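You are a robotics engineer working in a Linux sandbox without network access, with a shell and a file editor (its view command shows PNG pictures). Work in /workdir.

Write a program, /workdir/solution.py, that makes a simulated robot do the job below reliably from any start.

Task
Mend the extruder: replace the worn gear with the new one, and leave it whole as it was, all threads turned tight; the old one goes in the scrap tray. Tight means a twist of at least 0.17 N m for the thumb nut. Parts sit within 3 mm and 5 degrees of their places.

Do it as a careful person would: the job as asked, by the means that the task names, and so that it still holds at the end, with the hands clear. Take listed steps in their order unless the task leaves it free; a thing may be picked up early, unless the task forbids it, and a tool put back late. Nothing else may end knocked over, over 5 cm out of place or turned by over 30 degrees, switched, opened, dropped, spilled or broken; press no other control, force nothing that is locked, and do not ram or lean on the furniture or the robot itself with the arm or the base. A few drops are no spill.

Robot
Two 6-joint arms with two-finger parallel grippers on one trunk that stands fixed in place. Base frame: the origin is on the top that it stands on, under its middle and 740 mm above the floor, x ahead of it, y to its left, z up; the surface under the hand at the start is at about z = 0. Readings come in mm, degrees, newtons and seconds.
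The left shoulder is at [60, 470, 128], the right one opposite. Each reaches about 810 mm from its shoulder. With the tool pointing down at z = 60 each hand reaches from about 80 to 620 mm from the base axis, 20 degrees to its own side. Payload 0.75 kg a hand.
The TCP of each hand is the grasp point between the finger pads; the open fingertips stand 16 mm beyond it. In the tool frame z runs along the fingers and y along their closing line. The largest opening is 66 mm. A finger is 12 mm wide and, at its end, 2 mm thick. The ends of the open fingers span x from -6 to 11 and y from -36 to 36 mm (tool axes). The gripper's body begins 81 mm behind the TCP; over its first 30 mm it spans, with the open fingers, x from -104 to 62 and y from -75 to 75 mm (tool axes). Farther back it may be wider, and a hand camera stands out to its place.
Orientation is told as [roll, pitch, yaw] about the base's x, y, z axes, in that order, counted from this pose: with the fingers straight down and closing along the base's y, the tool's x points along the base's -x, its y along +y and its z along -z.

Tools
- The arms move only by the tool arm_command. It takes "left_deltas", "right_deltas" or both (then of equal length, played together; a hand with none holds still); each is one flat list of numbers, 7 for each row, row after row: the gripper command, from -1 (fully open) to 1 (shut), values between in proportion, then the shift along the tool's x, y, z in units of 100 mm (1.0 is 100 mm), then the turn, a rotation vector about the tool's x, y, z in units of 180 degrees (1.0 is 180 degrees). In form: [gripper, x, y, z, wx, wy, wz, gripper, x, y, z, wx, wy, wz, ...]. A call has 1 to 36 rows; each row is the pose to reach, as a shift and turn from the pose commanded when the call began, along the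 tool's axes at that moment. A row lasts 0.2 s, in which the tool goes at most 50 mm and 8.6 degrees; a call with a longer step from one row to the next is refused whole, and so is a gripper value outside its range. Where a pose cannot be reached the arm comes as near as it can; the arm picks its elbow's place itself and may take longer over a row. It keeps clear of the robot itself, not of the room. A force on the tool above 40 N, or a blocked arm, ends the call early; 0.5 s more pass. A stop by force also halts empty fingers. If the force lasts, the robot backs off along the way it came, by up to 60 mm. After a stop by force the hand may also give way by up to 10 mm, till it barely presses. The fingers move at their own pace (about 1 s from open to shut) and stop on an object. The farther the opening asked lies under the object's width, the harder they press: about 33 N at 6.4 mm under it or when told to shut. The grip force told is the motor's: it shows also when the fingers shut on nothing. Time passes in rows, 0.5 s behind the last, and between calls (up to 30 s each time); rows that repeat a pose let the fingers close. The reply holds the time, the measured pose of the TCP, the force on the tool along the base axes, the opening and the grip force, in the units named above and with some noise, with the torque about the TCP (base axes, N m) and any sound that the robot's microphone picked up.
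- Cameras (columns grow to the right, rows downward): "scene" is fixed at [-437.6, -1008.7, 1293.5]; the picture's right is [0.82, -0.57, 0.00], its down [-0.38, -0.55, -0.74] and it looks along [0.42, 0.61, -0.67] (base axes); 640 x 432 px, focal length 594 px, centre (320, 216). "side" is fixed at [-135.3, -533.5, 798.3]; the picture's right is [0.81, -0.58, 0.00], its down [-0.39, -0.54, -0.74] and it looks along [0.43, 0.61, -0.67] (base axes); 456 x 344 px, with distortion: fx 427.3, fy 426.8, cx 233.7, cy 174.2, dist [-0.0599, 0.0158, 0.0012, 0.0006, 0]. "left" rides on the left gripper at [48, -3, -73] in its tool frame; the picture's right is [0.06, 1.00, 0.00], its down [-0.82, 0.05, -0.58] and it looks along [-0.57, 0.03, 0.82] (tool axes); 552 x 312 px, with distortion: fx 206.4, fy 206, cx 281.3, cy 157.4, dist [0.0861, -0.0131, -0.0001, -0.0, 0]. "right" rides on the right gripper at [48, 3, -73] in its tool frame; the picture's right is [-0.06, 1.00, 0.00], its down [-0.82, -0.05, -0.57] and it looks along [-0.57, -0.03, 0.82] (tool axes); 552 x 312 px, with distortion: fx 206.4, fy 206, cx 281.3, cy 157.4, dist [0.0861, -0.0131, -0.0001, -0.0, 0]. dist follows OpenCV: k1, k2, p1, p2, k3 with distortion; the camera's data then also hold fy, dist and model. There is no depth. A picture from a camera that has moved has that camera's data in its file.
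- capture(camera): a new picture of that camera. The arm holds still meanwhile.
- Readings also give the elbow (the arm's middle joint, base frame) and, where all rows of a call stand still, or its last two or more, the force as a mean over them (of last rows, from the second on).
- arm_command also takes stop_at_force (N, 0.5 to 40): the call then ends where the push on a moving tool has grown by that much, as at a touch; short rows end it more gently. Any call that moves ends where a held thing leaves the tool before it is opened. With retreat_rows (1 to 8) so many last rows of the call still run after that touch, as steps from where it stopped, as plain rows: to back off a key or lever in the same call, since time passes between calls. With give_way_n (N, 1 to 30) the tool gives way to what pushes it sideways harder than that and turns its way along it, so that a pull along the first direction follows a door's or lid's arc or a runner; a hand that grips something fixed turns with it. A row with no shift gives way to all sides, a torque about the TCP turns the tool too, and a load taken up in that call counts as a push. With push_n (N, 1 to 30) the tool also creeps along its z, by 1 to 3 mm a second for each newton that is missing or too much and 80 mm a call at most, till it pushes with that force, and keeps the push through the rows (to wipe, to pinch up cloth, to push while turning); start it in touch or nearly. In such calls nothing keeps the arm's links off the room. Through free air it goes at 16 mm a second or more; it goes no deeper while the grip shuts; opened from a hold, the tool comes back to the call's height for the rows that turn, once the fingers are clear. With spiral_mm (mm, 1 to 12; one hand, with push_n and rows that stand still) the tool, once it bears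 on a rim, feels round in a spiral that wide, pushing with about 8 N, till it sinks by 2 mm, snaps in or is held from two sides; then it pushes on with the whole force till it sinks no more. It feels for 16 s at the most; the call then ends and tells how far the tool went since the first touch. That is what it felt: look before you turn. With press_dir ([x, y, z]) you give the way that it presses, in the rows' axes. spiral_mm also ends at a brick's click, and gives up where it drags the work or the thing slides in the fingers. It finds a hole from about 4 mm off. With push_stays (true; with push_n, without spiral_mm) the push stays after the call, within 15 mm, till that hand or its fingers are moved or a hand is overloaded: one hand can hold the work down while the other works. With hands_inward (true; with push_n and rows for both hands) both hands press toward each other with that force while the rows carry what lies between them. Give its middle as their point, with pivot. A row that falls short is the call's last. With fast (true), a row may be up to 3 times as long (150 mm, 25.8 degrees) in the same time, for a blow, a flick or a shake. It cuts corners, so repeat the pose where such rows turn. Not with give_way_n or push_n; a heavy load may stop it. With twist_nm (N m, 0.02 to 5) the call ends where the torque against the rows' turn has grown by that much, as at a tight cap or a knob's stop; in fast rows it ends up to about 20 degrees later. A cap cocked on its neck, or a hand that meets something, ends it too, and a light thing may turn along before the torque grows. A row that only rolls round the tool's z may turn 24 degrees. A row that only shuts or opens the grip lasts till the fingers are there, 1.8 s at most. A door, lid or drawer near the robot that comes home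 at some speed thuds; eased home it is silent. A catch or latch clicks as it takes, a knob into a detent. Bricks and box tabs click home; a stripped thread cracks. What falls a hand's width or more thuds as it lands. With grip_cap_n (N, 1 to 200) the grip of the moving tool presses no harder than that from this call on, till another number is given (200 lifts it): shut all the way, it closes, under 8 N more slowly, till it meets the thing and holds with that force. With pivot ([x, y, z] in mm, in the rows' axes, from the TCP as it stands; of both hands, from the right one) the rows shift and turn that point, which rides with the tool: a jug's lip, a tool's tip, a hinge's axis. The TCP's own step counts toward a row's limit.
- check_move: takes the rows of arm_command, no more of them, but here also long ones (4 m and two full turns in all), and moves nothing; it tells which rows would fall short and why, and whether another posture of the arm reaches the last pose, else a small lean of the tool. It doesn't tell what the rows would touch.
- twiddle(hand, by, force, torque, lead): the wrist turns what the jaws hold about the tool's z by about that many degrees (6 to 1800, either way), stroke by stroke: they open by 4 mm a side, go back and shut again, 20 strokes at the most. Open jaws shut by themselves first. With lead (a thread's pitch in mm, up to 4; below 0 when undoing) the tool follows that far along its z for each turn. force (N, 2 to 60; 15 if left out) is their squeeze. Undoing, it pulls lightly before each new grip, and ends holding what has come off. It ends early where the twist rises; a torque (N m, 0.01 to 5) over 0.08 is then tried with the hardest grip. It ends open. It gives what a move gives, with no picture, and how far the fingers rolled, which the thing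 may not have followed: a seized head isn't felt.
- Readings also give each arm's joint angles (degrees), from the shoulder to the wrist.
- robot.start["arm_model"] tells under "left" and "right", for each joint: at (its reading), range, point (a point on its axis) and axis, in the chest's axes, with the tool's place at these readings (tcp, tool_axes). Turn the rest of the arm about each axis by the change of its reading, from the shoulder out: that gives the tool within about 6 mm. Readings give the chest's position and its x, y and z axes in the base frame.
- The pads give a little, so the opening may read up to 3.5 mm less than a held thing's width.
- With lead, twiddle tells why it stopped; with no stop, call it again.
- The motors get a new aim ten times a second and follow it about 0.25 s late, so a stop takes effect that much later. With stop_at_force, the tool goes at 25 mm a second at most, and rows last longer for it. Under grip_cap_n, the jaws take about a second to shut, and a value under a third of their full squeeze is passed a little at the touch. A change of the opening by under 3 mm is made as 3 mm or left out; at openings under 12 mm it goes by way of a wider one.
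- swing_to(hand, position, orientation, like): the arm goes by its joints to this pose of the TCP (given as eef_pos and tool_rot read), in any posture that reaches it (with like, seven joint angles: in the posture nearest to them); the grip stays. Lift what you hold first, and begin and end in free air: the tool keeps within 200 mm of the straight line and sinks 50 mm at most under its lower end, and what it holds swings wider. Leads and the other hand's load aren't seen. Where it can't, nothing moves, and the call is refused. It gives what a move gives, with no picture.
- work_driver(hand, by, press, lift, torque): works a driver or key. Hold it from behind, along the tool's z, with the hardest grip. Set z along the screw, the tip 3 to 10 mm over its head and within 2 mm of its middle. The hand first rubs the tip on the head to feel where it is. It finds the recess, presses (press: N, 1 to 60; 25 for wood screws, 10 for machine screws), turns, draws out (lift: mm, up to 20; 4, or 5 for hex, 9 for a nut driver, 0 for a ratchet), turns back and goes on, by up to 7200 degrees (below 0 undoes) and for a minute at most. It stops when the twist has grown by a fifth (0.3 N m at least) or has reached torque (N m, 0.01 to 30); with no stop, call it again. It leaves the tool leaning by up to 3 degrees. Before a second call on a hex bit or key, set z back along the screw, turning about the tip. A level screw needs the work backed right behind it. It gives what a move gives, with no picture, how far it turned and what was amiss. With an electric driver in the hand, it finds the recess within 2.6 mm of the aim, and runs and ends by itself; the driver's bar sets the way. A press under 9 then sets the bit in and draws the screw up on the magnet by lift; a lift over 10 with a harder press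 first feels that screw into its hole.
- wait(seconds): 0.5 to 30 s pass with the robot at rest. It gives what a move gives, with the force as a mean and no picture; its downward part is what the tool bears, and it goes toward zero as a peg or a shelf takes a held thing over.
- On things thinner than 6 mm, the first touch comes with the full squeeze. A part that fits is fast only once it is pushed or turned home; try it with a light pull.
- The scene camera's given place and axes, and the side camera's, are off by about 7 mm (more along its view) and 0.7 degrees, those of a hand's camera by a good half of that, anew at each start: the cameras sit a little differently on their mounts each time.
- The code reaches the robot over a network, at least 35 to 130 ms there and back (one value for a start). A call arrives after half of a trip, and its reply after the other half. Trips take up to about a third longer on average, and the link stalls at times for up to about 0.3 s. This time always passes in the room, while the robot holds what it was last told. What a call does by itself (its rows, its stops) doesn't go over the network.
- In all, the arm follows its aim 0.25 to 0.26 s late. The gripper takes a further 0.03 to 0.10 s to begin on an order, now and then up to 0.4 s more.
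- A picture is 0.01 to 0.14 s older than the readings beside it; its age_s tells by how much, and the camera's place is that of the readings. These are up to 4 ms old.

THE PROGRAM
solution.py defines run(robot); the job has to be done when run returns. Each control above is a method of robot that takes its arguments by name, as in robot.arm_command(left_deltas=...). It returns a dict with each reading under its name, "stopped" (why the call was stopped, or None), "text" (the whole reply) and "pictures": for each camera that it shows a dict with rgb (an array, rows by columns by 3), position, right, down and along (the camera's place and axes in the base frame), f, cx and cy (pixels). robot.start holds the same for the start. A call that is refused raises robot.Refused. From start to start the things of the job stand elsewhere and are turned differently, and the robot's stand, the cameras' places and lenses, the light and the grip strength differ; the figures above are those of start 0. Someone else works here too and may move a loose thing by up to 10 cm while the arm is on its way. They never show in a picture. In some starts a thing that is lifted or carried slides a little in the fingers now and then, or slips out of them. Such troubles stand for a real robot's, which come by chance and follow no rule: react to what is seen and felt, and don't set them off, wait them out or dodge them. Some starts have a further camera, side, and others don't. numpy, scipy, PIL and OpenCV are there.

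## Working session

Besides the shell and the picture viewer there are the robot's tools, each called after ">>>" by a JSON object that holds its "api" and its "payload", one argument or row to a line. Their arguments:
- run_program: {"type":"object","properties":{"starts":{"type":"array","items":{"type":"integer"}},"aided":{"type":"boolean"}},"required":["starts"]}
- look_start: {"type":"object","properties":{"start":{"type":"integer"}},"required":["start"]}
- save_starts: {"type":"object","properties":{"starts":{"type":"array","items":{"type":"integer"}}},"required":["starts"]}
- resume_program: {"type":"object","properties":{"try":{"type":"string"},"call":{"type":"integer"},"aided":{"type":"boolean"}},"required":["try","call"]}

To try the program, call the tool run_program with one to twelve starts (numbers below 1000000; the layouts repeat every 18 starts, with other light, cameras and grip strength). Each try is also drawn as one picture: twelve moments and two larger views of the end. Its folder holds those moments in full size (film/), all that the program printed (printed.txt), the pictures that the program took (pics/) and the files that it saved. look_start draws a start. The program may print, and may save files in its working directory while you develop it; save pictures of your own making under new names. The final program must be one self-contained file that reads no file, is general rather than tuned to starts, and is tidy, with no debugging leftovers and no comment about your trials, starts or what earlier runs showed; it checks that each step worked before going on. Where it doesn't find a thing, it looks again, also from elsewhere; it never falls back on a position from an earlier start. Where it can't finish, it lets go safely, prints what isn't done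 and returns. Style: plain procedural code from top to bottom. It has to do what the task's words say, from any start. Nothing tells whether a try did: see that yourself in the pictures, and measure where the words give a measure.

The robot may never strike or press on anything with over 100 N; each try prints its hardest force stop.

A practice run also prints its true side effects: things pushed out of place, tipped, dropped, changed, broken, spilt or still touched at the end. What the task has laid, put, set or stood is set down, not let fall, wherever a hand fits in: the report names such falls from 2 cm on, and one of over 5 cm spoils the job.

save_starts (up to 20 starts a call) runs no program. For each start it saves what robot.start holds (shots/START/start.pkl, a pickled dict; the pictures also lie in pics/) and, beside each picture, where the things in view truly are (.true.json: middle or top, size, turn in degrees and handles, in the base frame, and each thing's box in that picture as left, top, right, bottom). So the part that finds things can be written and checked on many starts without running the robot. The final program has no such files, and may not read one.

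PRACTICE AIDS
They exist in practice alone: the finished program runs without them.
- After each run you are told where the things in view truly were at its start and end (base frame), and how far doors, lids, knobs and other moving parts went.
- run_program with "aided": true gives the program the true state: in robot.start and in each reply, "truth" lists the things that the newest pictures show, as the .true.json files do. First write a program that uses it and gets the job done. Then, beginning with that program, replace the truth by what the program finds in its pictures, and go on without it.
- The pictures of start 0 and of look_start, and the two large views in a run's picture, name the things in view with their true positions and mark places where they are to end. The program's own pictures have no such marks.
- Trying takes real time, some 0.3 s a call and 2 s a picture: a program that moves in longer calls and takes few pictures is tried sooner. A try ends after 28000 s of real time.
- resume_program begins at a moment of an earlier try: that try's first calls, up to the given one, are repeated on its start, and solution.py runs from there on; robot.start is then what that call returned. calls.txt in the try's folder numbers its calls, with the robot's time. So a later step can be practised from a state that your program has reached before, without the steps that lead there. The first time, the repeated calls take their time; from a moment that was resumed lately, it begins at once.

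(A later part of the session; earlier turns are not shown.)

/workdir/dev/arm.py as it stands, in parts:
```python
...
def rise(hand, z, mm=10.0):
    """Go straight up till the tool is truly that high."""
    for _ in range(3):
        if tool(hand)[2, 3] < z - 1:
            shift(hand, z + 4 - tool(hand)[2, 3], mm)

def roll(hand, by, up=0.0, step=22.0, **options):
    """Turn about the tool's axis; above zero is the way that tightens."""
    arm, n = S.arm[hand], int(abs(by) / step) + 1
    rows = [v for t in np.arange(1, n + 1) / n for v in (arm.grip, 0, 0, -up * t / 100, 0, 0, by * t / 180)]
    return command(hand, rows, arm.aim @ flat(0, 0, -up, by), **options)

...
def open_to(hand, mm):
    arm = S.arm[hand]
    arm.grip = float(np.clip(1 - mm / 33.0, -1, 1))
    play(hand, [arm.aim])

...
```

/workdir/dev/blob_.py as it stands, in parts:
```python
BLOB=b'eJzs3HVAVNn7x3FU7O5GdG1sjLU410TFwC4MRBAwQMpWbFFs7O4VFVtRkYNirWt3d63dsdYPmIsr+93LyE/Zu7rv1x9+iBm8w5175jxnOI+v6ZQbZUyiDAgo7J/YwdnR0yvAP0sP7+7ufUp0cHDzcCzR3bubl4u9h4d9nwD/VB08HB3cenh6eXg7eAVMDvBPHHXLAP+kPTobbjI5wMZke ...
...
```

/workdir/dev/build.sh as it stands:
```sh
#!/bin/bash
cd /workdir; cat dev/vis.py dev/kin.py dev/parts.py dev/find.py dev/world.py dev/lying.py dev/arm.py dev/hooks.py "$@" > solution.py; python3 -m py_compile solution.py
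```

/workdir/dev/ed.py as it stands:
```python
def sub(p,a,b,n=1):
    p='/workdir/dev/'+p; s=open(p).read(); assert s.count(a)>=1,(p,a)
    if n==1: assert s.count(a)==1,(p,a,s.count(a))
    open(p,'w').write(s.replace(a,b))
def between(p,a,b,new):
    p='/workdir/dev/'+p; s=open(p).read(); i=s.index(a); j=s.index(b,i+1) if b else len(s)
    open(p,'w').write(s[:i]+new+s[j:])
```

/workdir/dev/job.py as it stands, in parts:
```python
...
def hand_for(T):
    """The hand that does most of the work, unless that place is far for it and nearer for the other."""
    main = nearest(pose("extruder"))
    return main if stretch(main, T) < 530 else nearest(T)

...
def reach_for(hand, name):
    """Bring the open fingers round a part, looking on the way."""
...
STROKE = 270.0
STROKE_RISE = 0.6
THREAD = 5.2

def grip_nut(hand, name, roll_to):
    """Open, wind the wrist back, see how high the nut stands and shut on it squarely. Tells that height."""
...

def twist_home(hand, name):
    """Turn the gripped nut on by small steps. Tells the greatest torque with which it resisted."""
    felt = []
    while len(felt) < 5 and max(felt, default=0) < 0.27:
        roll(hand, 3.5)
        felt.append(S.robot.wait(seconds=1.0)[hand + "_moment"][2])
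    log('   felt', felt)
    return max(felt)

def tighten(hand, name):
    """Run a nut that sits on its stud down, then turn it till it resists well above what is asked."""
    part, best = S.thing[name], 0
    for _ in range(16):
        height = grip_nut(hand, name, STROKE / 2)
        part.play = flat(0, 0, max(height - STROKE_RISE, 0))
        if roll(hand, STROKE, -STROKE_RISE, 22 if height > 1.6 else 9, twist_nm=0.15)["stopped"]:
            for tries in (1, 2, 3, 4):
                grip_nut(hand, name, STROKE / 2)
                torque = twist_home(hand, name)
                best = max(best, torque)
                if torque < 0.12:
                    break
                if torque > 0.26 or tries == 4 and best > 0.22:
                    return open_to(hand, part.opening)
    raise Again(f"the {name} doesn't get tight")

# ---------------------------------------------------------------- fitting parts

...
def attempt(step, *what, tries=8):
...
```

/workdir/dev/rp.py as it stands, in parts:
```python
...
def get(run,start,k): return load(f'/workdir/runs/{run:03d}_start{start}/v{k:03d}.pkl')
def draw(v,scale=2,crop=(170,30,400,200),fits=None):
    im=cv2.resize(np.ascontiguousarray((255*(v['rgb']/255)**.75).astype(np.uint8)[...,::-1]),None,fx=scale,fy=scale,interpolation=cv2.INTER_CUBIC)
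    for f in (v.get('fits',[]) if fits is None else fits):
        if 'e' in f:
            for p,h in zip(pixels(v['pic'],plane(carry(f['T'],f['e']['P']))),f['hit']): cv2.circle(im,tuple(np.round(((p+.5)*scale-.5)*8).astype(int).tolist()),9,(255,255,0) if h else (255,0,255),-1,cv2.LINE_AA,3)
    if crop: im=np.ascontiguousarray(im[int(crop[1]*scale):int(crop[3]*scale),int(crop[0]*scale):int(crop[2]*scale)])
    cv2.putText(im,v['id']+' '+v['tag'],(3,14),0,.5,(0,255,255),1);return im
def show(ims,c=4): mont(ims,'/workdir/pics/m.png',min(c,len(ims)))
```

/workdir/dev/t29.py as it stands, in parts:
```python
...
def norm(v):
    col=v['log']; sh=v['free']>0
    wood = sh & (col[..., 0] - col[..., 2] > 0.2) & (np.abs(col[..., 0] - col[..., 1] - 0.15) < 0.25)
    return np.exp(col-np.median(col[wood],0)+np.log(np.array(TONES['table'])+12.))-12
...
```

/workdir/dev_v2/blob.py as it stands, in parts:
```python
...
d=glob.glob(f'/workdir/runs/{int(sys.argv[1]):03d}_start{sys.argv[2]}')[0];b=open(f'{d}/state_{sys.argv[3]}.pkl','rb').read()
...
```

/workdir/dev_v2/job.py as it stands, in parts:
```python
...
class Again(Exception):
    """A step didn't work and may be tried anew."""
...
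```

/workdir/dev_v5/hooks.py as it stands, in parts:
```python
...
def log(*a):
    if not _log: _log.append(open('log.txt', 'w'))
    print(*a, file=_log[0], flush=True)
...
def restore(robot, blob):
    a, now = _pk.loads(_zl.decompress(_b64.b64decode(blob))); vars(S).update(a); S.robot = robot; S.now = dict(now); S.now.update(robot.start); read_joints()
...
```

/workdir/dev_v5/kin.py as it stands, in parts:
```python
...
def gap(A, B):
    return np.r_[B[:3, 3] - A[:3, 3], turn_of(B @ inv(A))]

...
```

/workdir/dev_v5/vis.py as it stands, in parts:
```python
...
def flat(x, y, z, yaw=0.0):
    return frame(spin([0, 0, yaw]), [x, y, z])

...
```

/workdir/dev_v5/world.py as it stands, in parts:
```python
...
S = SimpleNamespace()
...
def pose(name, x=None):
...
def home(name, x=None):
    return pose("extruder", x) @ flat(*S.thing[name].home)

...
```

```bash
cd /workdir/dev && cat > t34.py <<'EOF'
from rp import *
ims=[]
for k in (35,36,37,39,42,44):
    v=get(29,40,k); ims.append(draw(v,2,(120,0,440,230),[f for f in v['old'] if f['count']>100][-1:]))
show(ims,2)
EOF
python3 t34.py; grep -h "extruder ok" ../runs/029_start*/log.txt | awk '{print $5}' | sort -n | awk '{a[NR]=$1} END{for(p=1;p<=9;p++) printf "%s ", a[int(NR*p/100)]; print a[int(NR/4)],a[int(NR/2)], NR}'; cat vis.py
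```

```text
0.59 0.62 0.63 0.65 0.67 0.68 0.68 0.69 0.69 0.80 0.88 1163
import numpy as np, cv2
from scipy.ndimage import gaussian_filter1d
from scipy.spatial.transform import Rotation as Rot

# ---------------------------------------------------------------- frames

def frame(R=None, p=(0, 0, 0)):
    T = np.eye(4)
    T[:3, :3] = np.eye(3) if R is None else R
    T[:3, 3] = p
    return T

def spin(w):
    return Rot.from_rotvec(np.asarray(w, float), degrees=True).as_matrix()

def turn_of(R):
    return Rot.from_matrix(R[:3, :3]).as_rotvec(degrees=True)

def flat(x, y, z, yaw=0.0):
    return frame(spin([0, 0, yaw]), [x, y, z])

def raised(T, mm):
    return frame(p=[0, 0, mm]) @ T

def inv(T):
    return frame(T[:3, :3].T, -T[:3, :3].T @ T[:3, 3])

def carry(T, P):
    return np.asarray(P, float) @ T[:3, :3].T + T[:3, 3]

def unit(v):
    return v / (np.linalg.norm(v, axis=-1, keepdims=True) + 1e-12)

def pixels(pic, xy):
    k1, k2, p1, p2, k3 = pic.get("dist", (0, 0, 0, 0, 0))
    x, y = xy[..., 0], xy[..., 1]
    r2 = np.minimum(x * x + y * y, 3.0)
    k = 1 + r2 * (k1 + r2 * (k2 + r2 * k3))
    u = x * k + 2 * p1 * x * y + p2 * (r2 + 2 * x * x)
    v = y * k + p1 * (r2 + 2 * y * y) + 2 * p2 * x * y
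    return np.stack([pic["f"] * u + pic["cx"], pic.get("fy", pic["f"]) * v + pic["cy"]], -1)

def plane(Q):
    return Q[..., :2] / np.maximum(Q[..., 2:], 5.0)

def sample(img, uv):
    uv = uv.astype(np.float32)
    return cv2.remap(img, uv[..., 0], uv[..., 1], cv2.INTER_LINEAR, borderMode=cv2.BORDER_REPLICATE)

# ---------------------------------------------------------------- shapes

TONES = {"table": (170, 140, 100), "base": (62, 63, 66), "deck": (108, 108, 112), "hole": (70, 42, 14), "black": (25, 25, 27),
         "orange": (185, 85, 28), "green": (45, 125, 50), "brass": (165, 128, 36), "blue": (35, 70, 150),
         "steel": (150, 148, 148), "white": (195, 188, 182), "brown": (95, 75, 55), "tray": (105, 105, 110),
         "red": (165, 35, 35), "olive": (32, 46, 21), "amber": (82, 51, 15), "dun": (103, 95, 87)}

def slab(x0, x1, y0, y1, z0, z1, r, tone, holes=(), edges=True, pitch=0.0, rough=1.0):
    """An upright prism with round corners. pitch: that of the teeth on its rim; rough: how ragged that is."""
    return dict(c=np.array([x0 + x1, y0 + y1]) / 2, h=np.array([x1 - x0, y1 - y0]) / 2 - r, r=r, z=(z0, z1),
                tone=tone, holes=holes, edges=edges, pitch=pitch, rough=rough)

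def disc(x, y, r, z0, z1, tone, **more):
    return slab(x - r, x + r, y - r, y + r, z0, z1, r, tone, **more)

def inside(s, xy):
    q = np.maximum(np.abs(xy - s["c"]) - s["h"], 0)
    ok = (q * q).sum(-1) <= s["r"] ** 2
    for x, y, r in s["holes"]:
        ok &= (xy[..., 0] - x) ** 2 + (xy[..., 1] - y) ** 2 > r * r
    return ok

def rim_pattern(s, gap):
    """Places round a slab: the corner or side that each lies on, and its outward normal."""
    place, normal = [], []
    for k in range(4):
        corner = np.array([(1, 1), (-1, 1), (-1, -1), (1, -1)][k], float)
        before = np.array([(1, -1), (1, 1), (-1, 1), (-1, -1)][k], float)
        n = int(np.linalg.norm((corner - before) * s["h"]) / gap)
        for t in (np.arange(n) + 0.5) / max(n, 1):
            place.append(before + t * (corner - before))
            normal.append(k * np.pi / 2)
        n = int(round(s["r"] * np.pi / 2 / gap * 1.5))
        for t in (np.arange(n) + 0.5) / max(n, 1):
            place.append(corner)
            normal.append((k + t) * np.pi / 2)
    return np.array(place).reshape(-1, 2), np.c_[np.cos(normal), np.sin(normal)]

def outline(s, eye, gap):
    """Points on the edges of a slab as seen from the eye, and the way that each edge runs."""
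    place, normal = rim_pattern(s, gap)
    rings = [(s["c"] + place * s["h"] + s["r"] * normal, normal)]
    for x, y, r in s["holes"]:
        a = np.linspace(0, 2 * np.pi, int(9 * r / gap) + 4, endpoint=False)
        n = np.c_[np.cos(a), np.sin(a)]
        rings.append(([x, y] + r * n, n))
    P, D = [], []
    for xy, n in rings:
        for z in set(s["z"]):
            P.append(np.c_[xy, np.full(len(xy), z)])
            D.append(np.c_[-n[:, 1], n[:, 0], np.zeros(len(n))])
    count = int((s["z"][1] - s["z"][0]) / gap * 1.5)
    zs = np.linspace(*s["z"], count + 2)[1:-1]
    for corner in {tuple(np.array(k) * (s["h"] > 0.01)) for k in ((1, 1), (-1, 1), (-1, -1), (1, -1))}:
        c = s["c"] + corner * s["h"]
        d = eye[:2] - c
        for side in (-1, 1):
            a = np.arctan2(d[1], d[0]) + side * np.arccos(min(1, s["r"] / (np.hypot(*d) + 1e-9)))
            P.append(np.c_[np.tile(c + s["r"] * np.array([np.cos(a), np.sin(a)]), (count, 1)), zs])
            D.append(np.tile([0, 0, 1.0], (count, 1)))
    return np.vstack(P), np.vstack(D)

def cast(bodies, xy):
    """Which face each sight line meets first: twice the slab's number, plus one for its side; -2 for none."""
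    rays = np.c_[xy, np.ones(len(xy))]
    best, label, k = np.full(len(xy), 1e9), np.full(len(xy), -2), 0
    for shape, T in bodies:
        eye, d = inv(T)[:3, 3], rays @ T[:3, :3]
        dz = np.where(np.abs(d[:, 2]) < 1e-6, 1e-6, d[:, 2])
        for s in shape:
            mid = np.r_[s["c"], np.mean(s["z"])] - eye
            reach = np.linalg.norm(np.r_[s["h"] + s["r"], (s["z"][1] - s["z"][0]) / 2])
            near = np.flatnonzero(np.linalg.norm(np.cross(unit(d), mid), axis=1) < reach)
            zs = np.linspace(s["z"][1], s["z"][0], int((s["z"][1] - s["z"][0]) / 1.5) + 2)
            t = (zs - eye[2]) / dz[near, None]
            t = np.where(inside(s, eye[:2] + t[..., None] * d[near, None, :2]) & (t > 0), t, 1e9)
            first, depth = t.argmin(1), t.min(1)
            hit = depth < best[near]
            best[near[hit]], label[near[hit]] = depth[hit], 2 * k + (first[hit] > 0)
            k += 1
    return label

def model_edges(view, bodies):
    """The clean, visible edges of the first body, with the colour step that each should show."""
    shape, T = bodies[0]
    pic, eye = view["pic"], inv(T)[:3, 3]
    px = 1.0 / pic["f"]
    slabs = [s for b, _ in bodies for s in b]
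    P, D, own = [], [], []
    for k, s in enumerate(shape):
        if s["edges"]:
            p, d = outline(s, eye, 4.5 * px * np.linalg.norm(np.r_[s["c"], s["z"][1]] - eye))
            P.append(p), D.append(d), own.append(np.full(len(p), k))
    P, D, own = np.vstack(P), np.vstack(D), np.concatenate(own)
    Q = carry(T, P)
    xy = plane(Q)
    along = (plane(carry(T, P + 0.05 * D)) - xy) / 0.05
    smear = np.maximum(np.array([s["pitch"] for s in slabs])[own] * np.linalg.norm(along, axis=1) / px, 3)
    n = unit(np.c_[along[:, 1], -along[:, 0]])
    ok = (Q[:, 2] > 20) & (np.abs(xy) < 1.5).all(1)
    ok &= sample(view["free"], pixels(pic, xy)[None])[0] > 0.99
    P, own, xy, n, smear = P[ok], own[ok], xy[ok], n[ok], smear[ok]
    probes = np.array([-2.4, -0.5, 0.5, 2.4])
    L = cast(bodies, (xy[:, None] + probes[:, None] * px * n[:, None]).reshape(-1, 2)).reshape(-1, 4)
    tone = np.log(np.array([TONES[s["tone"]] for s in slabs] + [TONES["table"]], float))
    look = tone[L // 2] - 0.4 * (L % 2)[..., None]
    step = look[:, 2] - look[:, 1]
    ok = (L[:, 1] != L[:, 2]) & ((L[:, 1] // 2 == own) | (L[:, 2] // 2 == own))
    ok &= (np.abs(look[:, 0] - look[:, 1]).max(1) < 0.1) & (np.abs(look[:, 3] - look[:, 2]).max(1) < 0.1)
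    mirror = np.array([s["tone"] == "brass" for s in slabs] + [False])[L // 2] & (L % 2 == 1)
    ok &= (np.linalg.norm(step, axis=1) > 0.45) & ~mirror.any(1)
    return dict(P=P[ok], n=n[ok], step=step[ok], smear=smear[ok], rough=np.array([s["rough"] for s in slabs])[own[ok]])

def edge_scores(view, xy, n, step, smear, offsets):
    pic = view["pic"]
    along = np.c_[-n[:, 1], n[:, 0]] * np.reshape(smear, (-1, 1)) / pic["f"]
    line = xy[:, None] + offsets[:, None] * n[:, None] / pic["f"]
    profile = np.mean([sample(view["rgb"], pixels(pic, line + k * along[:, None])) for k in np.arange(-2, 3) / 5], 0)
    dx = offsets[1] - offsets[0]
    slope = gaussian_filter1d(profile, 0.6 / dx, axis=1, order=1, mode="nearest") / dx
    g = slope / (profile + 12)
    hue = np.linalg.norm(step - step.mean(1, keepdims=True), axis=1, keepdims=True)
    unlit = np.where(hue > np.abs(step.mean(1, keepdims=True)), 1.0, 0.55)
    g = g - unlit[:, None] * g.mean(2, keepdims=True)
    want = unit(step - unlit * step.mean(1, keepdims=True))
    match = (g * want[:, None]).sum(2)
    score = np.maximum(match, 0) ** 2 / (np.linalg.norm(g, axis=2) + 1e-6)
    return score * sample(view["free"], pixels(pic, line)), slope, profile

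def find_edges(view, xy, n, step, smear, reach):
    """For each model edge, how far along its normal (px) the picture has it, and how clearly."""
    offsets = np.arange(-reach - 2.5, reach + 2.51, 0.25)
    score, slope, profile = edge_scores(view, xy, n, step, smear, offsets)
    rows = np.arange(len(xy))
    i = (np.sqrt(score) * np.exp(-0.5 * (offsets / (1.2 * reach)) ** 2))[:, 10:-10].argmax(1) + 10
    strength = score[rows, i]
    seen = unit(profile[rows, i + 6] - profile[rows, i - 6])
    rise = (slope * seen[:, None]).sum(2)
    j = i - 6 + rise[rows[:, None], i[:, None] + np.arange(-6, 7)].argmax(1)
    a, b, c = rise[rows, j - 2], rise[rows, j], rise[rows, j + 2]
    shift = offsets[j] + 0.25 * np.clip((a - c) / np.minimum(a - 2 * b + c, -1e-6), -1, 1)
    weight = np.clip((strength - 0.015) / 0.04, 0, 1) * np.clip(b / 10, 0, 1) * (np.abs(j - i) < 6)
    return shift, weight

def nudge(T, x, centre):
    R = spin(x[3:])
    return T @ frame(R, centre - R @ centre + x[:3])

def change(A, B, centre):
    """The nudge that takes A to B."""
    D = inv(A) @ B
    return np.r_[carry(D, centre) - centre, turn_of(D)]

def fit_body(view, bodies, prior, doubt, centre, reaches=(7, 4, 3, 2, 1.5)):
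    """Move the first body till its edges lie on the picture's. doubt: covariance of a nudge from the prior."""
    shape, f, W = bodies[0][0], view["pic"]["f"], np.linalg.inv(doubt)
    x = change(prior, bodies[0][1], centre)
    for reach in reaches:
        T = nudge(prior, x, centre)
        e = model_edges(view, [(shape, T)] + bodies[1:])
        if len(e["P"]) < 8:
            return dict(T=T, good=0.0, count=0, edges=0, surprise=0.0)
        across = lambda y: f * (plane(carry(nudge(prior, y, centre), e["P"])) * e["n"]).sum(1)
        shift, weight = find_edges(view, plane(carry(T, e["P"])), e["n"], e["step"], e["smear"],
                                   max(reach, e["rough"].max()))
        target = across(x) + shift
        J = np.array([(across(x + 0.01 * d) - across(x)) / 0.01 for d in np.eye(6)]).T
        for scale in np.geomspace(reach, max(0.4, reach / 5), 6):
            r = target - across(x)
            w = weight / (1 + (r / scale / e["rough"]) ** 2) ** 2 / (max(0.6, scale) * e["rough"]) ** 2
            H = J.T @ (J * w[:, None]) + W
            x = x + np.linalg.solve(H, J.T @ (w * r) - W @ x)
    hit = (np.abs(target - across(x)) < 0.8 * e["rough"]) & (weight > 0.2)
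    return dict(T=nudge(prior, x, centre), doubt=np.linalg.inv(H), good=hit.mean(), count=int(hit.sum()),
                edges=len(hit), surprise=np.sqrt(x @ W @ x), e=e, hit=hit)

def seek_body(view, bodies, span, yaws, centre):
    """Coarse search: the shift in the picture and the turn at which a body's edges fit best."""
    (shape, T0), pic = bodies[0], view["pic"]
    best = (-1.0, T0)
    soft = cv2.GaussianBlur(view["log"], (0, 0), 1.3)
    soft = soft - 0.55 * soft.mean(2, keepdims=True)
    grad = np.stack([cv2.Sobel(soft, cv2.CV_32F, 1, 0), cv2.Sobel(soft, cv2.CV_32F, 0, 1)], 2) / 8
    grad = grad * view["free"][..., None, None]
    grad = (grad / (np.sqrt((grad ** 2).sum((2, 3), keepdims=True)) + 0.03)).reshape(*soft.shape[:2], 6)
    grad = np.pad(grad, ((span, span), (span, span), (0, 0)))
    for yaw in yaws:
        T = nudge(T0, np.array([0, 0, 0, 0, 0, yaw], float), centre)
        e = model_edges(view, [(shape, T)] + bodies[1:])
        if len(e["P"]) < 8:
            continue
        uv = np.round(pixels(pic, plane(carry(T, e["P"])))).astype(int)
        want = unit(e["step"] - 0.55 * e["step"].mean(1, keepdims=True))
        want = (e["n"][:, :, None] * want[:, None]).reshape(-1, 6).astype(np.float32)
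        score = sum(np.maximum(grad[v:v + 2 * span + 1, u:u + 2 * span + 1] @ w, 0) ** 2
                    for (u, v), w in zip(uv, want)) / (len(uv) + 10)
        v, u = np.unravel_index(score.argmax(), score.shape)
        if score[v, u] > best[0]:
            mid = carry(T, e["P"]).mean(0)
            xy = plane(mid)
            scale = (pixels(pic, xy + 0.001) - pixels(pic, xy - 0.001)) / 0.002
            best = (score[v, u], frame(p=np.r_[(np.array([u, v]) - span) / scale * mid[2], 0]) @ T)
    return best[1]

FINGER = np.array([[8.75, 0.1, 16.4], [-1.3, -0.1, 16.0], [15.55, 16.7, -19.3], [-18.15, 4.6, -29.1]])

def make_view(pic, mount=None, width=66.0):
    rgb = np.asarray(pic["rgb"], np.float32)
    free = np.zeros(rgb.shape[:2], np.uint8)
    free[3:-3, 3:-3] = 1
    if mount is not None:
        for side in (-1, 1):
            a, b, c, d = FINGER * [1, side, 1] + [0, side * width / 2, 0]
            hub = np.array([21, side * (width / 2 + 8), -38.0])
            path = [b + 1.4 * (d - b), b, a, a + 0.8 * (c - a), hub, hub + [0, side * 45, 0]]
            path = np.vstack([np.linspace(p, q, 12) for p, q in zip(path, path[1:])])
            uv = np.clip(pixels(pic, plane(carry(inv(mount), path))), -900, 1500)
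            edge = pic["cx"] + side * 900
            uv = np.vstack([uv, [edge, uv[-1, 1]], [edge, 900], [uv[0, 0], 900]])
            cv2.fillPoly(free, [np.round(uv).astype(np.int32)], 0)
        free = cv2.erode(free, np.ones((5, 5), np.uint8))
    return dict(pic=pic, rgb=rgb, log=np.log(rgb + 12), free=free.astype(np.float32))

def finger_edges(width):
    P, D, out = [], [], []
    for side in (-1, 1):
        V = FINGER * [1, side, 1] + [0, side * width / 2, 0]
        for a, b, t, sign in ((0, 2, np.linspace(0.04, 0.7, 22), side), (0, 1, np.linspace(0.15, 0.85, 10), -side),
                              (1, 3, np.linspace(0.04, 0.8, 26), -side)):
            P.append(V[a] + t[:, None] * (V[b] - V[a]))
            D.append(np.tile(sign * unit(V[b] - V[a]), (len(t), 1)))
    return np.vstack(P), np.vstack(D)

def fit_mount(pics, guess):
    """The camera's true place on the hand, from the outline of the fingers in (picture, opening) pairs."""
    views = [(make_view(pic), *finger_edges(width)) for pic, width in pics]
    W = np.diag(1 / np.array([4, 4, 4, 0.5, 0.5, 0.5]) ** 2)
    seen = lambda x, P: plane(carry(inv(nudge(guess, x, np.zeros(3))), P))
    step = np.tile([1.8, 1.6, 1.3], (len(views[0][1]), 1))

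    def normals(x, P, D):
        along = unit(seen(x, P + 0.05 * D) - seen(x, P))
        return np.c_[along[:, 1], -along[:, 0]]

    view, P, D = views[0]
    f, n, x = view["pic"]["f"], normals(np.zeros(6), P, D), np.zeros(6)
    offsets = np.arange(-60, 60.1, 0.5)
    score = gaussian_filter1d(np.sqrt(edge_scores(view, seen(x, P), n, step, 3, offsets)[0]), 3, axis=1)
    grid = np.stack(np.meshgrid(*[np.arange(-12, 12.1, 1.0)] * 3), -1).reshape(-1, 3)
    Q = carry(inv(guess), P)
    shift = f * ((plane(Q - grid[:, None]) - plane(Q)) * n).sum(2)
    x[:3] = grid[score[np.arange(len(P)), np.clip(np.round(2 * shift + 120), 0, 240).astype(int)].sum(1).argmax()]
    for reach in (4, 3, 2, 1.5):
        normal = [normals(x, P, D) for _, P, D in views]
        across = lambda y: np.concatenate([f * (seen(y, P) * n).sum(1) for (_, P, _), n in zip(views, normal)])
        shift, weight = np.hstack([find_edges(v, seen(x, P), n, step, 3, reach) for (v, P, _), n in zip(views, normal)])
        target = across(x) + shift
        J = np.array([(across(x + 0.01 * d) - across(x)) / 0.01 for d in np.eye(6)]).T
        for scale in np.geomspace(reach, 0.4, 5):
            r = target - across(x)
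            w = weight / (1 + (r / scale) ** 2) ** 2 / 0.3 ** 2
            x = x + np.linalg.solve(J.T @ (J * w[:, None]) + W, J.T @ (w * r) - W @ x)
    return nudge(guess, x, np.zeros(3)), np.mean((np.abs(target - across(x)) < 0.6) & (weight > 0.2))

def camera_frame(pic):
    return frame(Rot.from_matrix(np.c_[pic["right"], pic["down"], pic["along"]]).as_matrix(), pic["position"])
```

View /workdir/pics/m.png

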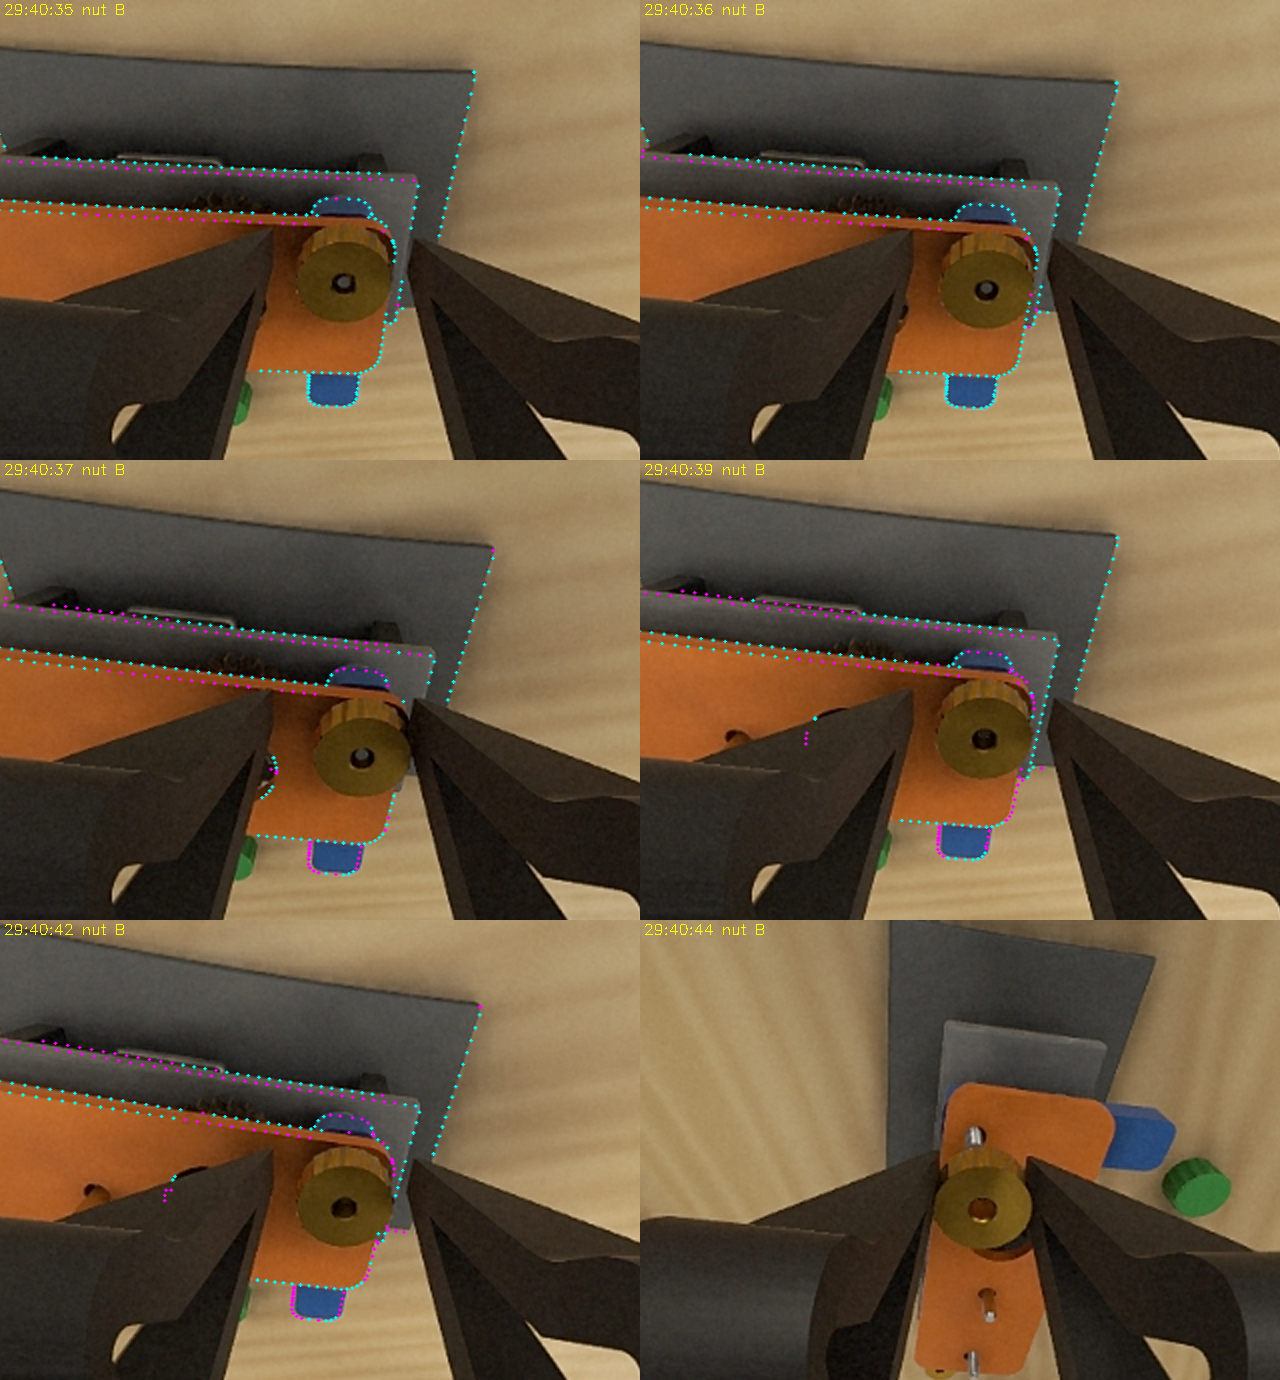

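```bash
cd /workdir/dev && python3 blob.py 29 30 put_on_nutB && cat > x13.py <<'EOF'
def run(robot):
    restore(robot, BLOB)
    for name in ('nut A', 'nut B'):
        h = hand_for(home(name))
        reach_for(h, name); grip_nut(h, name, 0); felt = []
        for k in range(34):
            r = roll(h, -1.5 if k < 24 else -5); felt.append(S.robot.wait(seconds=0.6)[h + '_moment'][2])
        print(name, ' '.join('%d' % round(-100 * v) for v in felt))
        open_to(h, 36); rise(h, 150)
EOF
./build.sh dev/job.py dev/blob_.py dev/x13.py
```

```text
029_start30 call [818]
```

>>> {"api": "resume_program", "payload": {
  "try": "029_start30",
  "call": 818
}}

```text
start 30: the program ran to its end; ended at 1318 s after 183 calls; force stops 0; side effects: none; picture: runs/032_start30/film.png
truly, at the start (base frame, mm): extruder middle [332.0, 81.0, 50.0], turned -141.0 degrees; new gear middle [428.0, 339.0, 15.0], turned -90.0 degrees; idler lever middle [299.0, 70.0, 73.0], turned -141.0 degrees; extruder cover middle [341.0, 88.0, 83.0], turned -141.0 degrees; thumb nut middle [384.0, 122.0, 93.0], turned -141.0 degrees; thumb nut middle [309.0, 42.0, 92.0], turned -141.0 degrees; feed knob middle [352.0, 97.0, 99.0], turned -141.0 degrees; worn gear middle [327.0, 77.0, 68.0], turned -141.0 degrees; extruder tray top [283.0, -268.0, 4.0], turned -57.0 degrees; extruder spares tray middle [428.0, 339.0, 8.0], turned -90.0 degrees; scrap tray middle [283.0, -268.0, 8.0], turned -57.0 degrees; extruder leaflet middle [566.0, -17.0, 133.0], turned -95.0 degrees
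truly, at the end (base frame, mm): extruder middle [331.0, 81.0, 50.0], turned -141.0 degrees; new gear middle [326.0, 77.0, 68.0], turned 148.0 degrees; idler lever middle [298.0, 69.0, 73.0], turned -140.0 degrees; extruder cover middle [341.0, 88.0, 83.0], turned -141.0 degrees; thumb nut middle [382.0, 123.0, 93.0], turned -97.0 degrees; thumb nut middle [309.0, 42.0, 93.0], turned 34.0 degrees; feed knob middle [307.0, 219.0, 9.0], turned -59.0 degrees; worn gear middle [282.0, -270.0, 15.0], turned -153.0 degrees; extruder tray top [283.0, -268.0, 4.0], turned -57.0 degrees; extruder leaflet middle [566.0, -17.0, 133.0], turned -95.0 degrees; scrap tray middle [283.0, -268.0, 8.0], turned -57.0 degrees; extruder spares tray middle [428.0, 339.0, 8.0], turned -90.0 degrees
nut A 16 20 17 18 16 11 14 6 9 14 15 15 16 21 18 17 13 14 12 10 7 6 10 4 5 6 6 3 4 3 3 4 4 5
nut B 13 28 24 23 24 18 19 19 14 14 10 15 11 12 14 7 7 9 10 3 8 8 3 8 9 4 7 5 4 10 5 4 -1 4
```

```bash
cd /workdir/dev && cat > x13.py <<'EOF'
def nut_yaw(name):
    r = S.robot.capture(camera='scene')
    ts = [t for t in r['truth'] if t['name'] == 'thumb nut']; ex = [t for t in r['truth'] if t['name'] == 'extruder'][0]
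    t = min(ts, key=lambda t: np.linalg.norm(np.array(t['centre'][:2]) - home(name)[:2, 3]))
    return (t['yaw'] - ex['yaw'])
def run(robot):
    restore(robot, BLOB)
    for name in ('nut A', 'nut B'):
        h = hand_for(home(name)); y0 = nut_yaw(name)
        reach_for(h, name); grip_nut(h, name, 0); felt = [(0, nut_yaw(name) - y0)]
        for k in range(30):
            r = roll(h, -1.5 if k < 24 else -5); felt.append((S.robot.wait(seconds=2)[h + '_moment'][2], nut_yaw(name) - y0))
        print(name, ' '.join('%d@%.1f' % (round(-100 * v), (y + 180) % 360 - 180) for v, y in felt))
        open_to(h, 36); rise(h, 150)
EOF
./build.sh dev/job.py dev/blob_.py dev/x13.py
```

```text
(no output)
```

>>> {"api": "resume_program", "payload": {
  "try": "029_start30",
  "call": 818,
  "aided": true
}}

```text
start 30: the program ran to its end; ended at 1393 s after 232 calls; force stops 0; side effects: none; picture: runs/033_start30/film.png
truly, at the start (base frame, mm): extruder middle [332.0, 81.0, 50.0], turned -141.0 degrees; new gear middle [428.0, 339.0, 15.0], turned -90.0 degrees; idler lever middle [299.0, 70.0, 73.0], turned -141.0 degrees; extruder cover middle [341.0, 88.0, 83.0], turned -141.0 degrees; thumb nut middle [384.0, 122.0, 93.0], turned -141.0 degrees; thumb nut middle [309.0, 42.0, 92.0], turned -141.0 degrees; feed knob middle [352.0, 97.0, 99.0], turned -141.0 degrees; worn gear middle [327.0, 77.0, 68.0], turned -141.0 degrees; extruder tray top [283.0, -268.0, 4.0], turned -57.0 degrees; extruder spares tray middle [428.0, 339.0, 8.0], turned -90.0 degrees; scrap tray middle [283.0, -268.0, 8.0], turned -57.0 degrees; extruder leaflet middle [566.0, -17.0, 133.0], turned -95.0 degrees
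truly, at the end (base frame, mm): extruder middle [331.0, 81.0, 50.0], turned -141.0 degrees; new gear middle [327.0, 77.0, 68.0], turned 148.0 degrees; idler lever middle [298.0, 69.0, 73.0], turned -140.0 degrees; extruder cover middle [341.0, 88.0, 83.0], turned -140.0 degrees; thumb nut middle [382.0, 123.0, 93.0], turned -117.0 degrees; thumb nut middle [309.0, 42.0, 93.0], turned 15.0 degrees; feed knob middle [307.0, 219.0, 9.0], turned -59.0 degrees; worn gear middle [282.0, -270.0, 15.0], turned -153.0 degrees; extruder tray top [283.0, -268.0, 4.0], turned -57.0 degrees; extruder leaflet middle [566.0, -17.0, 133.0], turned -95.0 degrees; scrap tray middle [283.0, -268.0, 8.0], turned -57.0 degrees; extruder spares tray middle [428.0, 339.0, 8.0], turned -90.0 degrees
nut A 0@0.0 16@1.0 16@1.0 14@2.0 18@3.0 8@4.0 13@4.0 7@5.0 12@6.0 11@6.0 4@6.0 5@7.0 11@7.0 9@7.0 10@8.0 15@9.0 15@10.0 12@11.0 13@12.0 14@14.0 11@16.0 3@17.0 8@19.0 13@20.0 7@22.0 8@27.0 3@32.0 2@37.0 3@42.0 5@47.0 4@52.0
nut B 0@0.0 13@1.0 21@2.0 13@4.0 19@5.0 17@7.0 17@8.0 14@10.0 11@11.0 12@13.0 9@14.0 8@16.0 7@18.0 6@19.0 7@21.0 12@22.0 6@24.0 6@25.0 6@27.0 7@28.0 6@30.0 9@31.0 4@33.0 7@34.0 3@36.0 1@41.0 4@46.0 3@51.0 5@56.0 3@61.0 4@66.0
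```

```bash
cd /workdir/dev && python3 blob.py 29 30 take_off_knob && cat > x14.py <<'EOF'
def nut_yaw(name):
    r = S.robot.capture(camera='scene')
    ts = [t for t in r['truth'] if t['name'] == 'thumb nut']; ex = [t for t in r['truth'] if t['name'] == 'extruder'][0]
    t = min(ts, key=lambda t: np.linalg.norm(np.array(t['centre'][:2]) - home(name)[:2, 3]))
    return (t['yaw'] - ex['yaw'])
def sweep(h, name, by, n):
    felt = []
    for k in range(n):
        r = roll(h, by); felt.append((S.robot.wait(seconds=1)[h + '_moment'][2], nut_yaw(name)))
    log('@@', name, by, ' '.join('%d@%d' % (round(100 * v), (y + 180) % 360 - 180) for v, y in felt))
def run(robot):
    restore(robot, BLOB)
    for name in ('nut A', 'nut B'):
        h = hand_for(home(name))
        reach_for(h, name); grip_nut(h, name, 0); log('@@', nut_yaw(name))
        sweep(h, name, -2, 24)
        grip_nut(h, name, 30)
        sweep(h, name, 2, 34)
        grip_nut(h, name, 30)
        sweep(h, name, 2, 12)
        grip_nut(h, name, 0)
        sweep(h, name, -2, 26)
        open_to(h, 36); rise(h, 150)
EOF
./build.sh dev/job.py dev/blob_.py dev/x14.py
```

```text
029_start30 call [49]
```

>>> {"api": "resume_program", "payload": {
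  "try": "029_start30",
  "call": 49,
  "aided": true
}}

```text
start 30: the program ran to its end; ended at 621 s after 661 calls; force stops 0; side effects: none; picture: runs/034_start30/film.png
truly, at the start (base frame, mm): extruder middle [332.0, 81.0, 50.0], turned -141.0 degrees; new gear middle [428.0, 339.0, 15.0], turned -90.0 degrees; idler lever middle [299.0, 70.0, 73.0], turned -141.0 degrees; extruder cover middle [341.0, 88.0, 83.0], turned -141.0 degrees; thumb nut middle [384.0, 122.0, 93.0], turned -141.0 degrees; thumb nut middle [309.0, 42.0, 92.0], turned -141.0 degrees; feed knob middle [352.0, 97.0, 99.0], turned -141.0 degrees; worn gear middle [327.0, 77.0, 68.0], turned -141.0 degrees; extruder tray top [283.0, -268.0, 4.0], turned -57.0 degrees; extruder spares tray middle [428.0, 339.0, 8.0], turned -90.0 degrees; scrap tray middle [283.0, -268.0, 8.0], turned -57.0 degrees; extruder leaflet middle [566.0, -17.0, 133.0], turned -95.0 degrees
truly, at the end (base frame, mm): extruder middle [332.0, 82.0, 50.0], turned -142.0 degrees; new gear middle [428.0, 339.0, 15.0], turned -90.0 degrees; idler lever middle [298.0, 70.0, 73.0], turned -142.0 degrees; extruder cover middle [340.0, 88.0, 83.0], turned -142.0 degrees; thumb nut middle [383.0, 123.0, 93.0], turned -130.0 degrees; thumb nut middle [309.0, 43.0, 92.0], turned -134.0 degrees; feed knob middle [307.0, 219.0, 9.0], turned -59.0 degrees; worn gear middle [326.0, 78.0, 68.0], turned -142.0 degrees; extruder tray top [283.0, -268.0, 4.0], turned -57.0 degrees; extruder leaflet middle [566.0, -17.0, 133.0], turned -95.0 degrees; scrap tray middle [283.0, -268.0, 8.0], turned -57.0 degrees; extruder spares tray middle [428.0, 339.0, 8.0], turned -90.0 degrees
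```

```bash
cd /workdir && grep "@@\|heard\|crack" runs/034_start30/log.txt; grep -h "grip_force" runs/034_start30/*.txt | head -3; ls runs/034_start30 | head -20
```

```text
@@ 0.0
@@ nut A -2 -1@1 -3@3 -4@6 -2@7 -6@9 -2@11 -1@13 -4@16 -1@17 -4@19 -3@21 -4@23 -5@25 -7@27 -8@29 -4@31 -1@33 -1@35 0@37 -3@39 -5@41 -3@43 -5@45 -7@47
@@ nut A 2 3@46 6@44 4@42 5@40 4@38 3@36 1@34 4@32 4@30 10@28 8@26 5@25 5@23 4@21 9@19 7@17 5@15 7@12 6@11 6@9 7@7 8@5 10@3 3@1 7@-1 13@-3 7@-4 9@-6 12@-9 10@-10 12@-12 11@-14 8@-16 12@-18
@@ nut A 2 9@-18 9@-19 14@-19 11@-20 15@-21 10@-22 9@-24 13@-26 7@-28 19@-29 19@-31 19@-33
@@ nut A -2 -6@-33 -6@-33 -2@-33 -11@-32 -15@-31 -13@-29 -10@-27 -11@-25 -10@-23 -9@-21 -9@-19 -6@-16 -10@-15 -4@-13 -8@-11 -3@-8 -7@-6 -4@-5 -6@-3 -6@-1 -3@1 -4@3 -1@5 -3@7 -7@9 -6@11
@@ 0.0
@@ nut B -2 -4@1 -6@3 3@6 -3@7 -9@9 -3@11 -2@13 -9@16 0@18 -7@19 -4@21 -2@24 -6@25 0@28 -6@30 -7@32 -2@34 -9@36 -4@38 -2@40 -8@42 -9@44 -3@46 -4@48
@@ nut B 2 2@46 10@45 5@42 3@40 7@38 6@37 5@35 6@32 2@30 7@29 8@26 -2@24 11@22 3@20 5@18 11@16 6@14 6@12 3@10 7@8 3@6 4@4 5@2 1@0 5@-2 11@-4 4@-6 8@-8 5@-10 5@-12 11@-14 9@-16 9@-18 6@-20
@@ nut B 2 7@-20 8@-23 12@-24 10@-27 8@-28 11@-31 13@-33 16@-35 11@-37 12@-39 14@-41 16@-43
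@@ nut B -2 -10@-42 -8@-39 -12@-38 -7@-35 -7@-33 -7@-31 -10@-30 -7@-27 -7@-26 -4@-23 -9@-21 -7@-19 -3@-18 -8@-16 -5@-13 -6@-12 -6@-10 1@-8 -10@-6 -7@-4 -6@-2 -1@0 -6@2 -2@4 -4@6 -4@8
calls.txt
film
film.png
log.txt
pics
printed.txt
solution.py
v001.pkl
v002.pkl
v003.pkl
v004.pkl
v005.pkl
v006.pkl
v007.pkl
v008.pkl
v009.pkl
v010.pkl
v011.pkl
v012.pkl
v013.pkl
```

```bash
cd /workdir/dev && python3 - <<'EOF'
from ed import *
between('x14.py','def run(robot)',None,'''def run(robot):
    restore(robot, BLOB)
    for name in ('nut A', 'nut B'):
        h = hand_for(home(name))
        reach_for(h, name); grip_nut(h, name, 30); log('@@', nut_yaw(name), S.now[h + '_grip_force'])
        sweep(h, name, 4, 8)
        for k in range(5):
            grip_nut(h, name, 30 + 4 * k); log('@@', nut_yaw(name), S.now[h + '_grip_force'])
            sweep(h, name, 2, 12)
        grip_nut(h, name, 0)
        sweep(h, name, -2, 36)
        open_to(h, 36); rise(h, 150)
''')
EOF
./build.sh dev/job.py dev/blob_.py dev/x14.py
```

```text
(no output)
```

>>> {"api": "resume_program", "payload": {
  "try": "029_start30",
  "call": 49,
  "aided": true
}}

```text
start 30: the program ran to its end; ended at 696 s after 757 calls; force stops 0; side effects: none; picture: runs/035_start30/film.png
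truly, at the start (base frame, mm): extruder middle [332.0, 81.0, 50.0], turned -141.0 degrees; new gear middle [428.0, 339.0, 15.0], turned -90.0 degrees; idler lever middle [299.0, 70.0, 73.0], turned -141.0 degrees; extruder cover middle [341.0, 88.0, 83.0], turned -141.0 degrees; thumb nut middle [384.0, 122.0, 93.0], turned -141.0 degrees; thumb nut middle [309.0, 42.0, 92.0], turned -141.0 degrees; feed knob middle [352.0, 97.0, 99.0], turned -141.0 degrees; worn gear middle [327.0, 77.0, 68.0], turned -141.0 degrees; extruder tray top [283.0, -268.0, 4.0], turned -57.0 degrees; extruder spares tray middle [428.0, 339.0, 8.0], turned -90.0 degrees; scrap tray middle [283.0, -268.0, 8.0], turned -57.0 degrees; extruder leaflet middle [566.0, -17.0, 133.0], turned -95.0 degrees
truly, at the end (base frame, mm): extruder middle [331.0, 82.0, 50.0], turned -143.0 degrees; new gear middle [428.0, 339.0, 15.0], turned -90.0 degrees; idler lever middle [297.0, 71.0, 73.0], turned -143.0 degrees; extruder cover middle [340.0, 89.0, 83.0], turned -143.0 degrees; thumb nut middle [384.0, 122.0, 93.0], turned 176.0 degrees; thumb nut middle [307.0, 44.0, 92.0], turned -157.0 degrees; feed knob middle [307.0, 219.0, 9.0], turned -59.0 degrees; worn gear middle [325.0, 78.0, 68.0], turned -143.0 degrees; extruder tray top [283.0, -268.0, 4.0], turned -57.0 degrees; extruder leaflet middle [566.0, -17.0, 133.0], turned -95.0 degrees; scrap tray middle [283.0, -268.0, 8.0], turned -57.0 degrees; extruder spares tray middle [428.0, 339.0, 8.0], turned -90.0 degrees
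```

```bash
cd /workdir && grep "@@\|heard\|crack" runs/035_start30/log.txt
```

```text
@@ 0.0 32.7
@@ nut A 4 6@-4 8@-8 9@-12 12@-16 16@-20 13@-23 18@-27 20@-31
@@ -31.0 33.2
@@ nut A 2 24@-32 23@-33 18@-35 23@-36 16@-37 23@-38 14@-39 17@-39 14@-39 14@-40 12@-40 10@-40
@@ 320.0 33.4
@@ nut A 2 10@-40 12@-40 21@-41 22@-42 23@-43 30@-44 31@-45 34@-46 30@-48 38@-49 36@-51 35@-52
@@ 308.0 32.8
@@ nut A 2 19@-52 28@-53 24@-53 26@-54 19@-54 16@-54 15@-55 16@-55 12@-55 11@-55 12@-55 21@-55
@@ 305.0 32.8
@@ nut A 2 25@-56 35@-56 39@-57 36@-58 35@-59 29@-59 36@-60 29@-60 22@-61 21@-61 20@-61 19@-62
@@ 298.0 33.1
@@ nut A 2 18@-62 5@-62 15@-62 9@-62 21@-62 30@-62 34@-63 39@-64 34@-64 36@-65 41@-66 33@-66
@@ nut A -2 -2@-66 -20@-66 -22@-66 -26@-65 -29@-64 -31@-64 -38@-63 -32@-62 -31@-61 -36@-60 -26@-59 -32@-58 -29@-57 -28@-56 -32@-55 -21@-55 -18@-54 -18@-54 -19@-53 -13@-53 -18@-52 -21@-51 -23@-51 -26@-50 -23@-49 -26@-48 -26@-47 -24@-46 -26@-44 -7@-44 -8@-42 -19@-42 10@-41 5@-41 1@-41 0@-41
@@ 1.0 33.1
@@ nut B 4 11@0 15@0 21@-4 21@-7 24@-11 19@-14 18@-18 23@-21
@@ -21.0 33.2
@@ nut B 2 12@-22 24@-23 25@-25 27@-27 25@-28 24@-30 24@-31 26@-33 33@-35 32@-36 25@-38 30@-40
@@ 320.0 32.6
@@ nut B 2 15@-40 18@-41 20@-41 16@-42 13@-42 19@-43 18@-43 19@-44 15@-44 13@-44 6@-44 16@-44
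@@ 316.0 33.2
@@ nut B 2 17@-44 27@-45 30@-46 36@-47 36@-48 38@-49 31@-50 34@-51 35@-52 30@-53 26@-54 26@-54
@@ 307.0 33.2
@@ nut B 2 18@-53 18@-54 19@-54 7@-54 14@-54 19@-54 20@-55 26@-55 29@-56 29@-56 31@-57 31@-58
@@ 302.0 32.8
@@ nut B 2 24@-59 33@-60 30@-60 32@-61 34@-62 34@-63 12@-63 17@-63 14@-63 20@-63 23@-64 28@-64
@@ nut B -2 -26@-63 -23@-63 -17@-62 -17@-61 -17@-61 -15@-60 -15@-60 -12@-60 -10@-60 -6@-59 -16@-59 -20@-58 -26@-57 -32@-56 -26@-54 -28@-53 -31@-51 -26@-49 -30@-48 -27@-46 -21@-44 -24@-42 -20@-40 -27@-38 -20@-36 -20@-34 -18@-32 -21@-30 -15@-28 -16@-27 -23@-25 -21@-23 -11@-21 -17@-18 -16@-16 -13@-14
```

```bash
cd /workdir/dev && python3 - <<'EOF'
from ed import *
between('job.py','def twist_home(hand, name)','# ---------------------------------------------------------------- fitting parts','''def twist_home(hand, name):
    """Turn a seated nut on by small steps, each grip on another part of its knurl. Tells the torque that it bore."""
    best, before = 0.0, pose("extruder")
    for k in range(8):
        grip_nut(hand, name, STROKE / 2 - 13 * k)
        felt = []
        while len(felt) < 5 and best < TIGHT:
            roll(hand, 3.5)
            felt.append(S.robot.wait(seconds=1.0)[hand + "_moment"][2])
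            best = max(best, sum(felt[-2:]) / 2)
        log('   felt', felt)
        if not 0.11 < best < TIGHT or abs(gap(before, pose("extruder"))[5]) > 6:
            break
    return best

def tighten(hand, name):
    """Run a nut that sits on its stud down, then turn it till it resists well above what is asked."""
    part = S.thing[name]
    for _ in range(16):
        height = grip_nut(hand, name, STROKE / 2)
        part.play = flat(0, 0, max(height - STROKE_RISE, 0))
        snug = roll(hand, STROKE, -STROKE_RISE, 22 if height > 1.6 else 9, twist_nm=0.15)["stopped"]
        if snug and twist_home(hand, name) > TIGHT_ENOUGH:
            return open_to(hand, part.opening)
    raise Again(f"the {name} doesn't get tight")

''')
sub('job.py','THREAD = 5.2\n','THREAD = 5.2\nTIGHT, TIGHT_ENOUGH = 0.295, 0.23  # as read: the wrist\'s own friction is in them\n')
between('x14.py','def run(robot)',None,'''def run(robot):
    restore(robot, BLOB)
    for name in ('nut A', 'nut B'):
        attempt(put_on, name)
    for name in ('nut A', 'nut B'):
        h = hand_for(home(name))
        reach_for(h, name)
        for k in range(3):
            grip_nut(h, name, 30 - 15 * k); log('@@', nut_yaw(name), S.now[h + '_grip_force'])
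            sweep(h, name, 2, 10)
        open_to(h, 36); rise(h, 150)
''')
EOF
python3 blob.py 29 30 put_on_cover; ./build.sh dev/job.py dev/blob_.py dev/x14.py
```

```text
029_start30 call [523]
```

>>> {"api": "resume_program", "payload": {
  "try": "029_start30",
  "call": 523,
  "aided": true
}}

```text
start 30: the program ran to its end; ended at 1352 s after 550 calls; force stops 0; side effects: none; picture: runs/036_start30/film.png
truly, at the start (base frame, mm): extruder middle [332.0, 81.0, 50.0], turned -141.0 degrees; new gear middle [428.0, 339.0, 15.0], turned -90.0 degrees; idler lever middle [299.0, 70.0, 73.0], turned -141.0 degrees; extruder cover middle [341.0, 88.0, 83.0], turned -141.0 degrees; thumb nut middle [384.0, 122.0, 93.0], turned -141.0 degrees; thumb nut middle [309.0, 42.0, 92.0], turned -141.0 degrees; feed knob middle [352.0, 97.0, 99.0], turned -141.0 degrees; worn gear middle [327.0, 77.0, 68.0], turned -141.0 degrees; extruder tray top [283.0, -268.0, 4.0], turned -57.0 degrees; extruder spares tray middle [428.0, 339.0, 8.0], turned -90.0 degrees; scrap tray middle [283.0, -268.0, 8.0], turned -57.0 degrees; extruder leaflet middle [566.0, -17.0, 133.0], turned -95.0 degrees
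truly, at the end (base frame, mm): extruder middle [331.0, 83.0, 50.0], turned -142.0 degrees; new gear middle [326.0, 79.0, 68.0], turned 147.0 degrees; idler lever middle [297.0, 72.0, 73.0], turned -141.0 degrees; extruder cover middle [341.0, 90.0, 83.0], turned -142.0 degrees; thumb nut middle [383.0, 124.0, 92.0], turned 115.0 degrees; thumb nut middle [308.0, 45.0, 92.0], turned -76.0 degrees; feed knob middle [307.0, 219.0, 9.0], turned -59.0 degrees; worn gear middle [282.0, -270.0, 15.0], turned -153.0 degrees; extruder tray top [283.0, -268.0, 4.0], turned -57.0 degrees; extruder leaflet middle [566.0, -17.0, 133.0], turned -95.0 degrees; scrap tray middle [283.0, -268.0, 8.0], turned -57.0 degrees; extruder spares tray middle [428.0, 339.0, 8.0], turned -90.0 degrees
```

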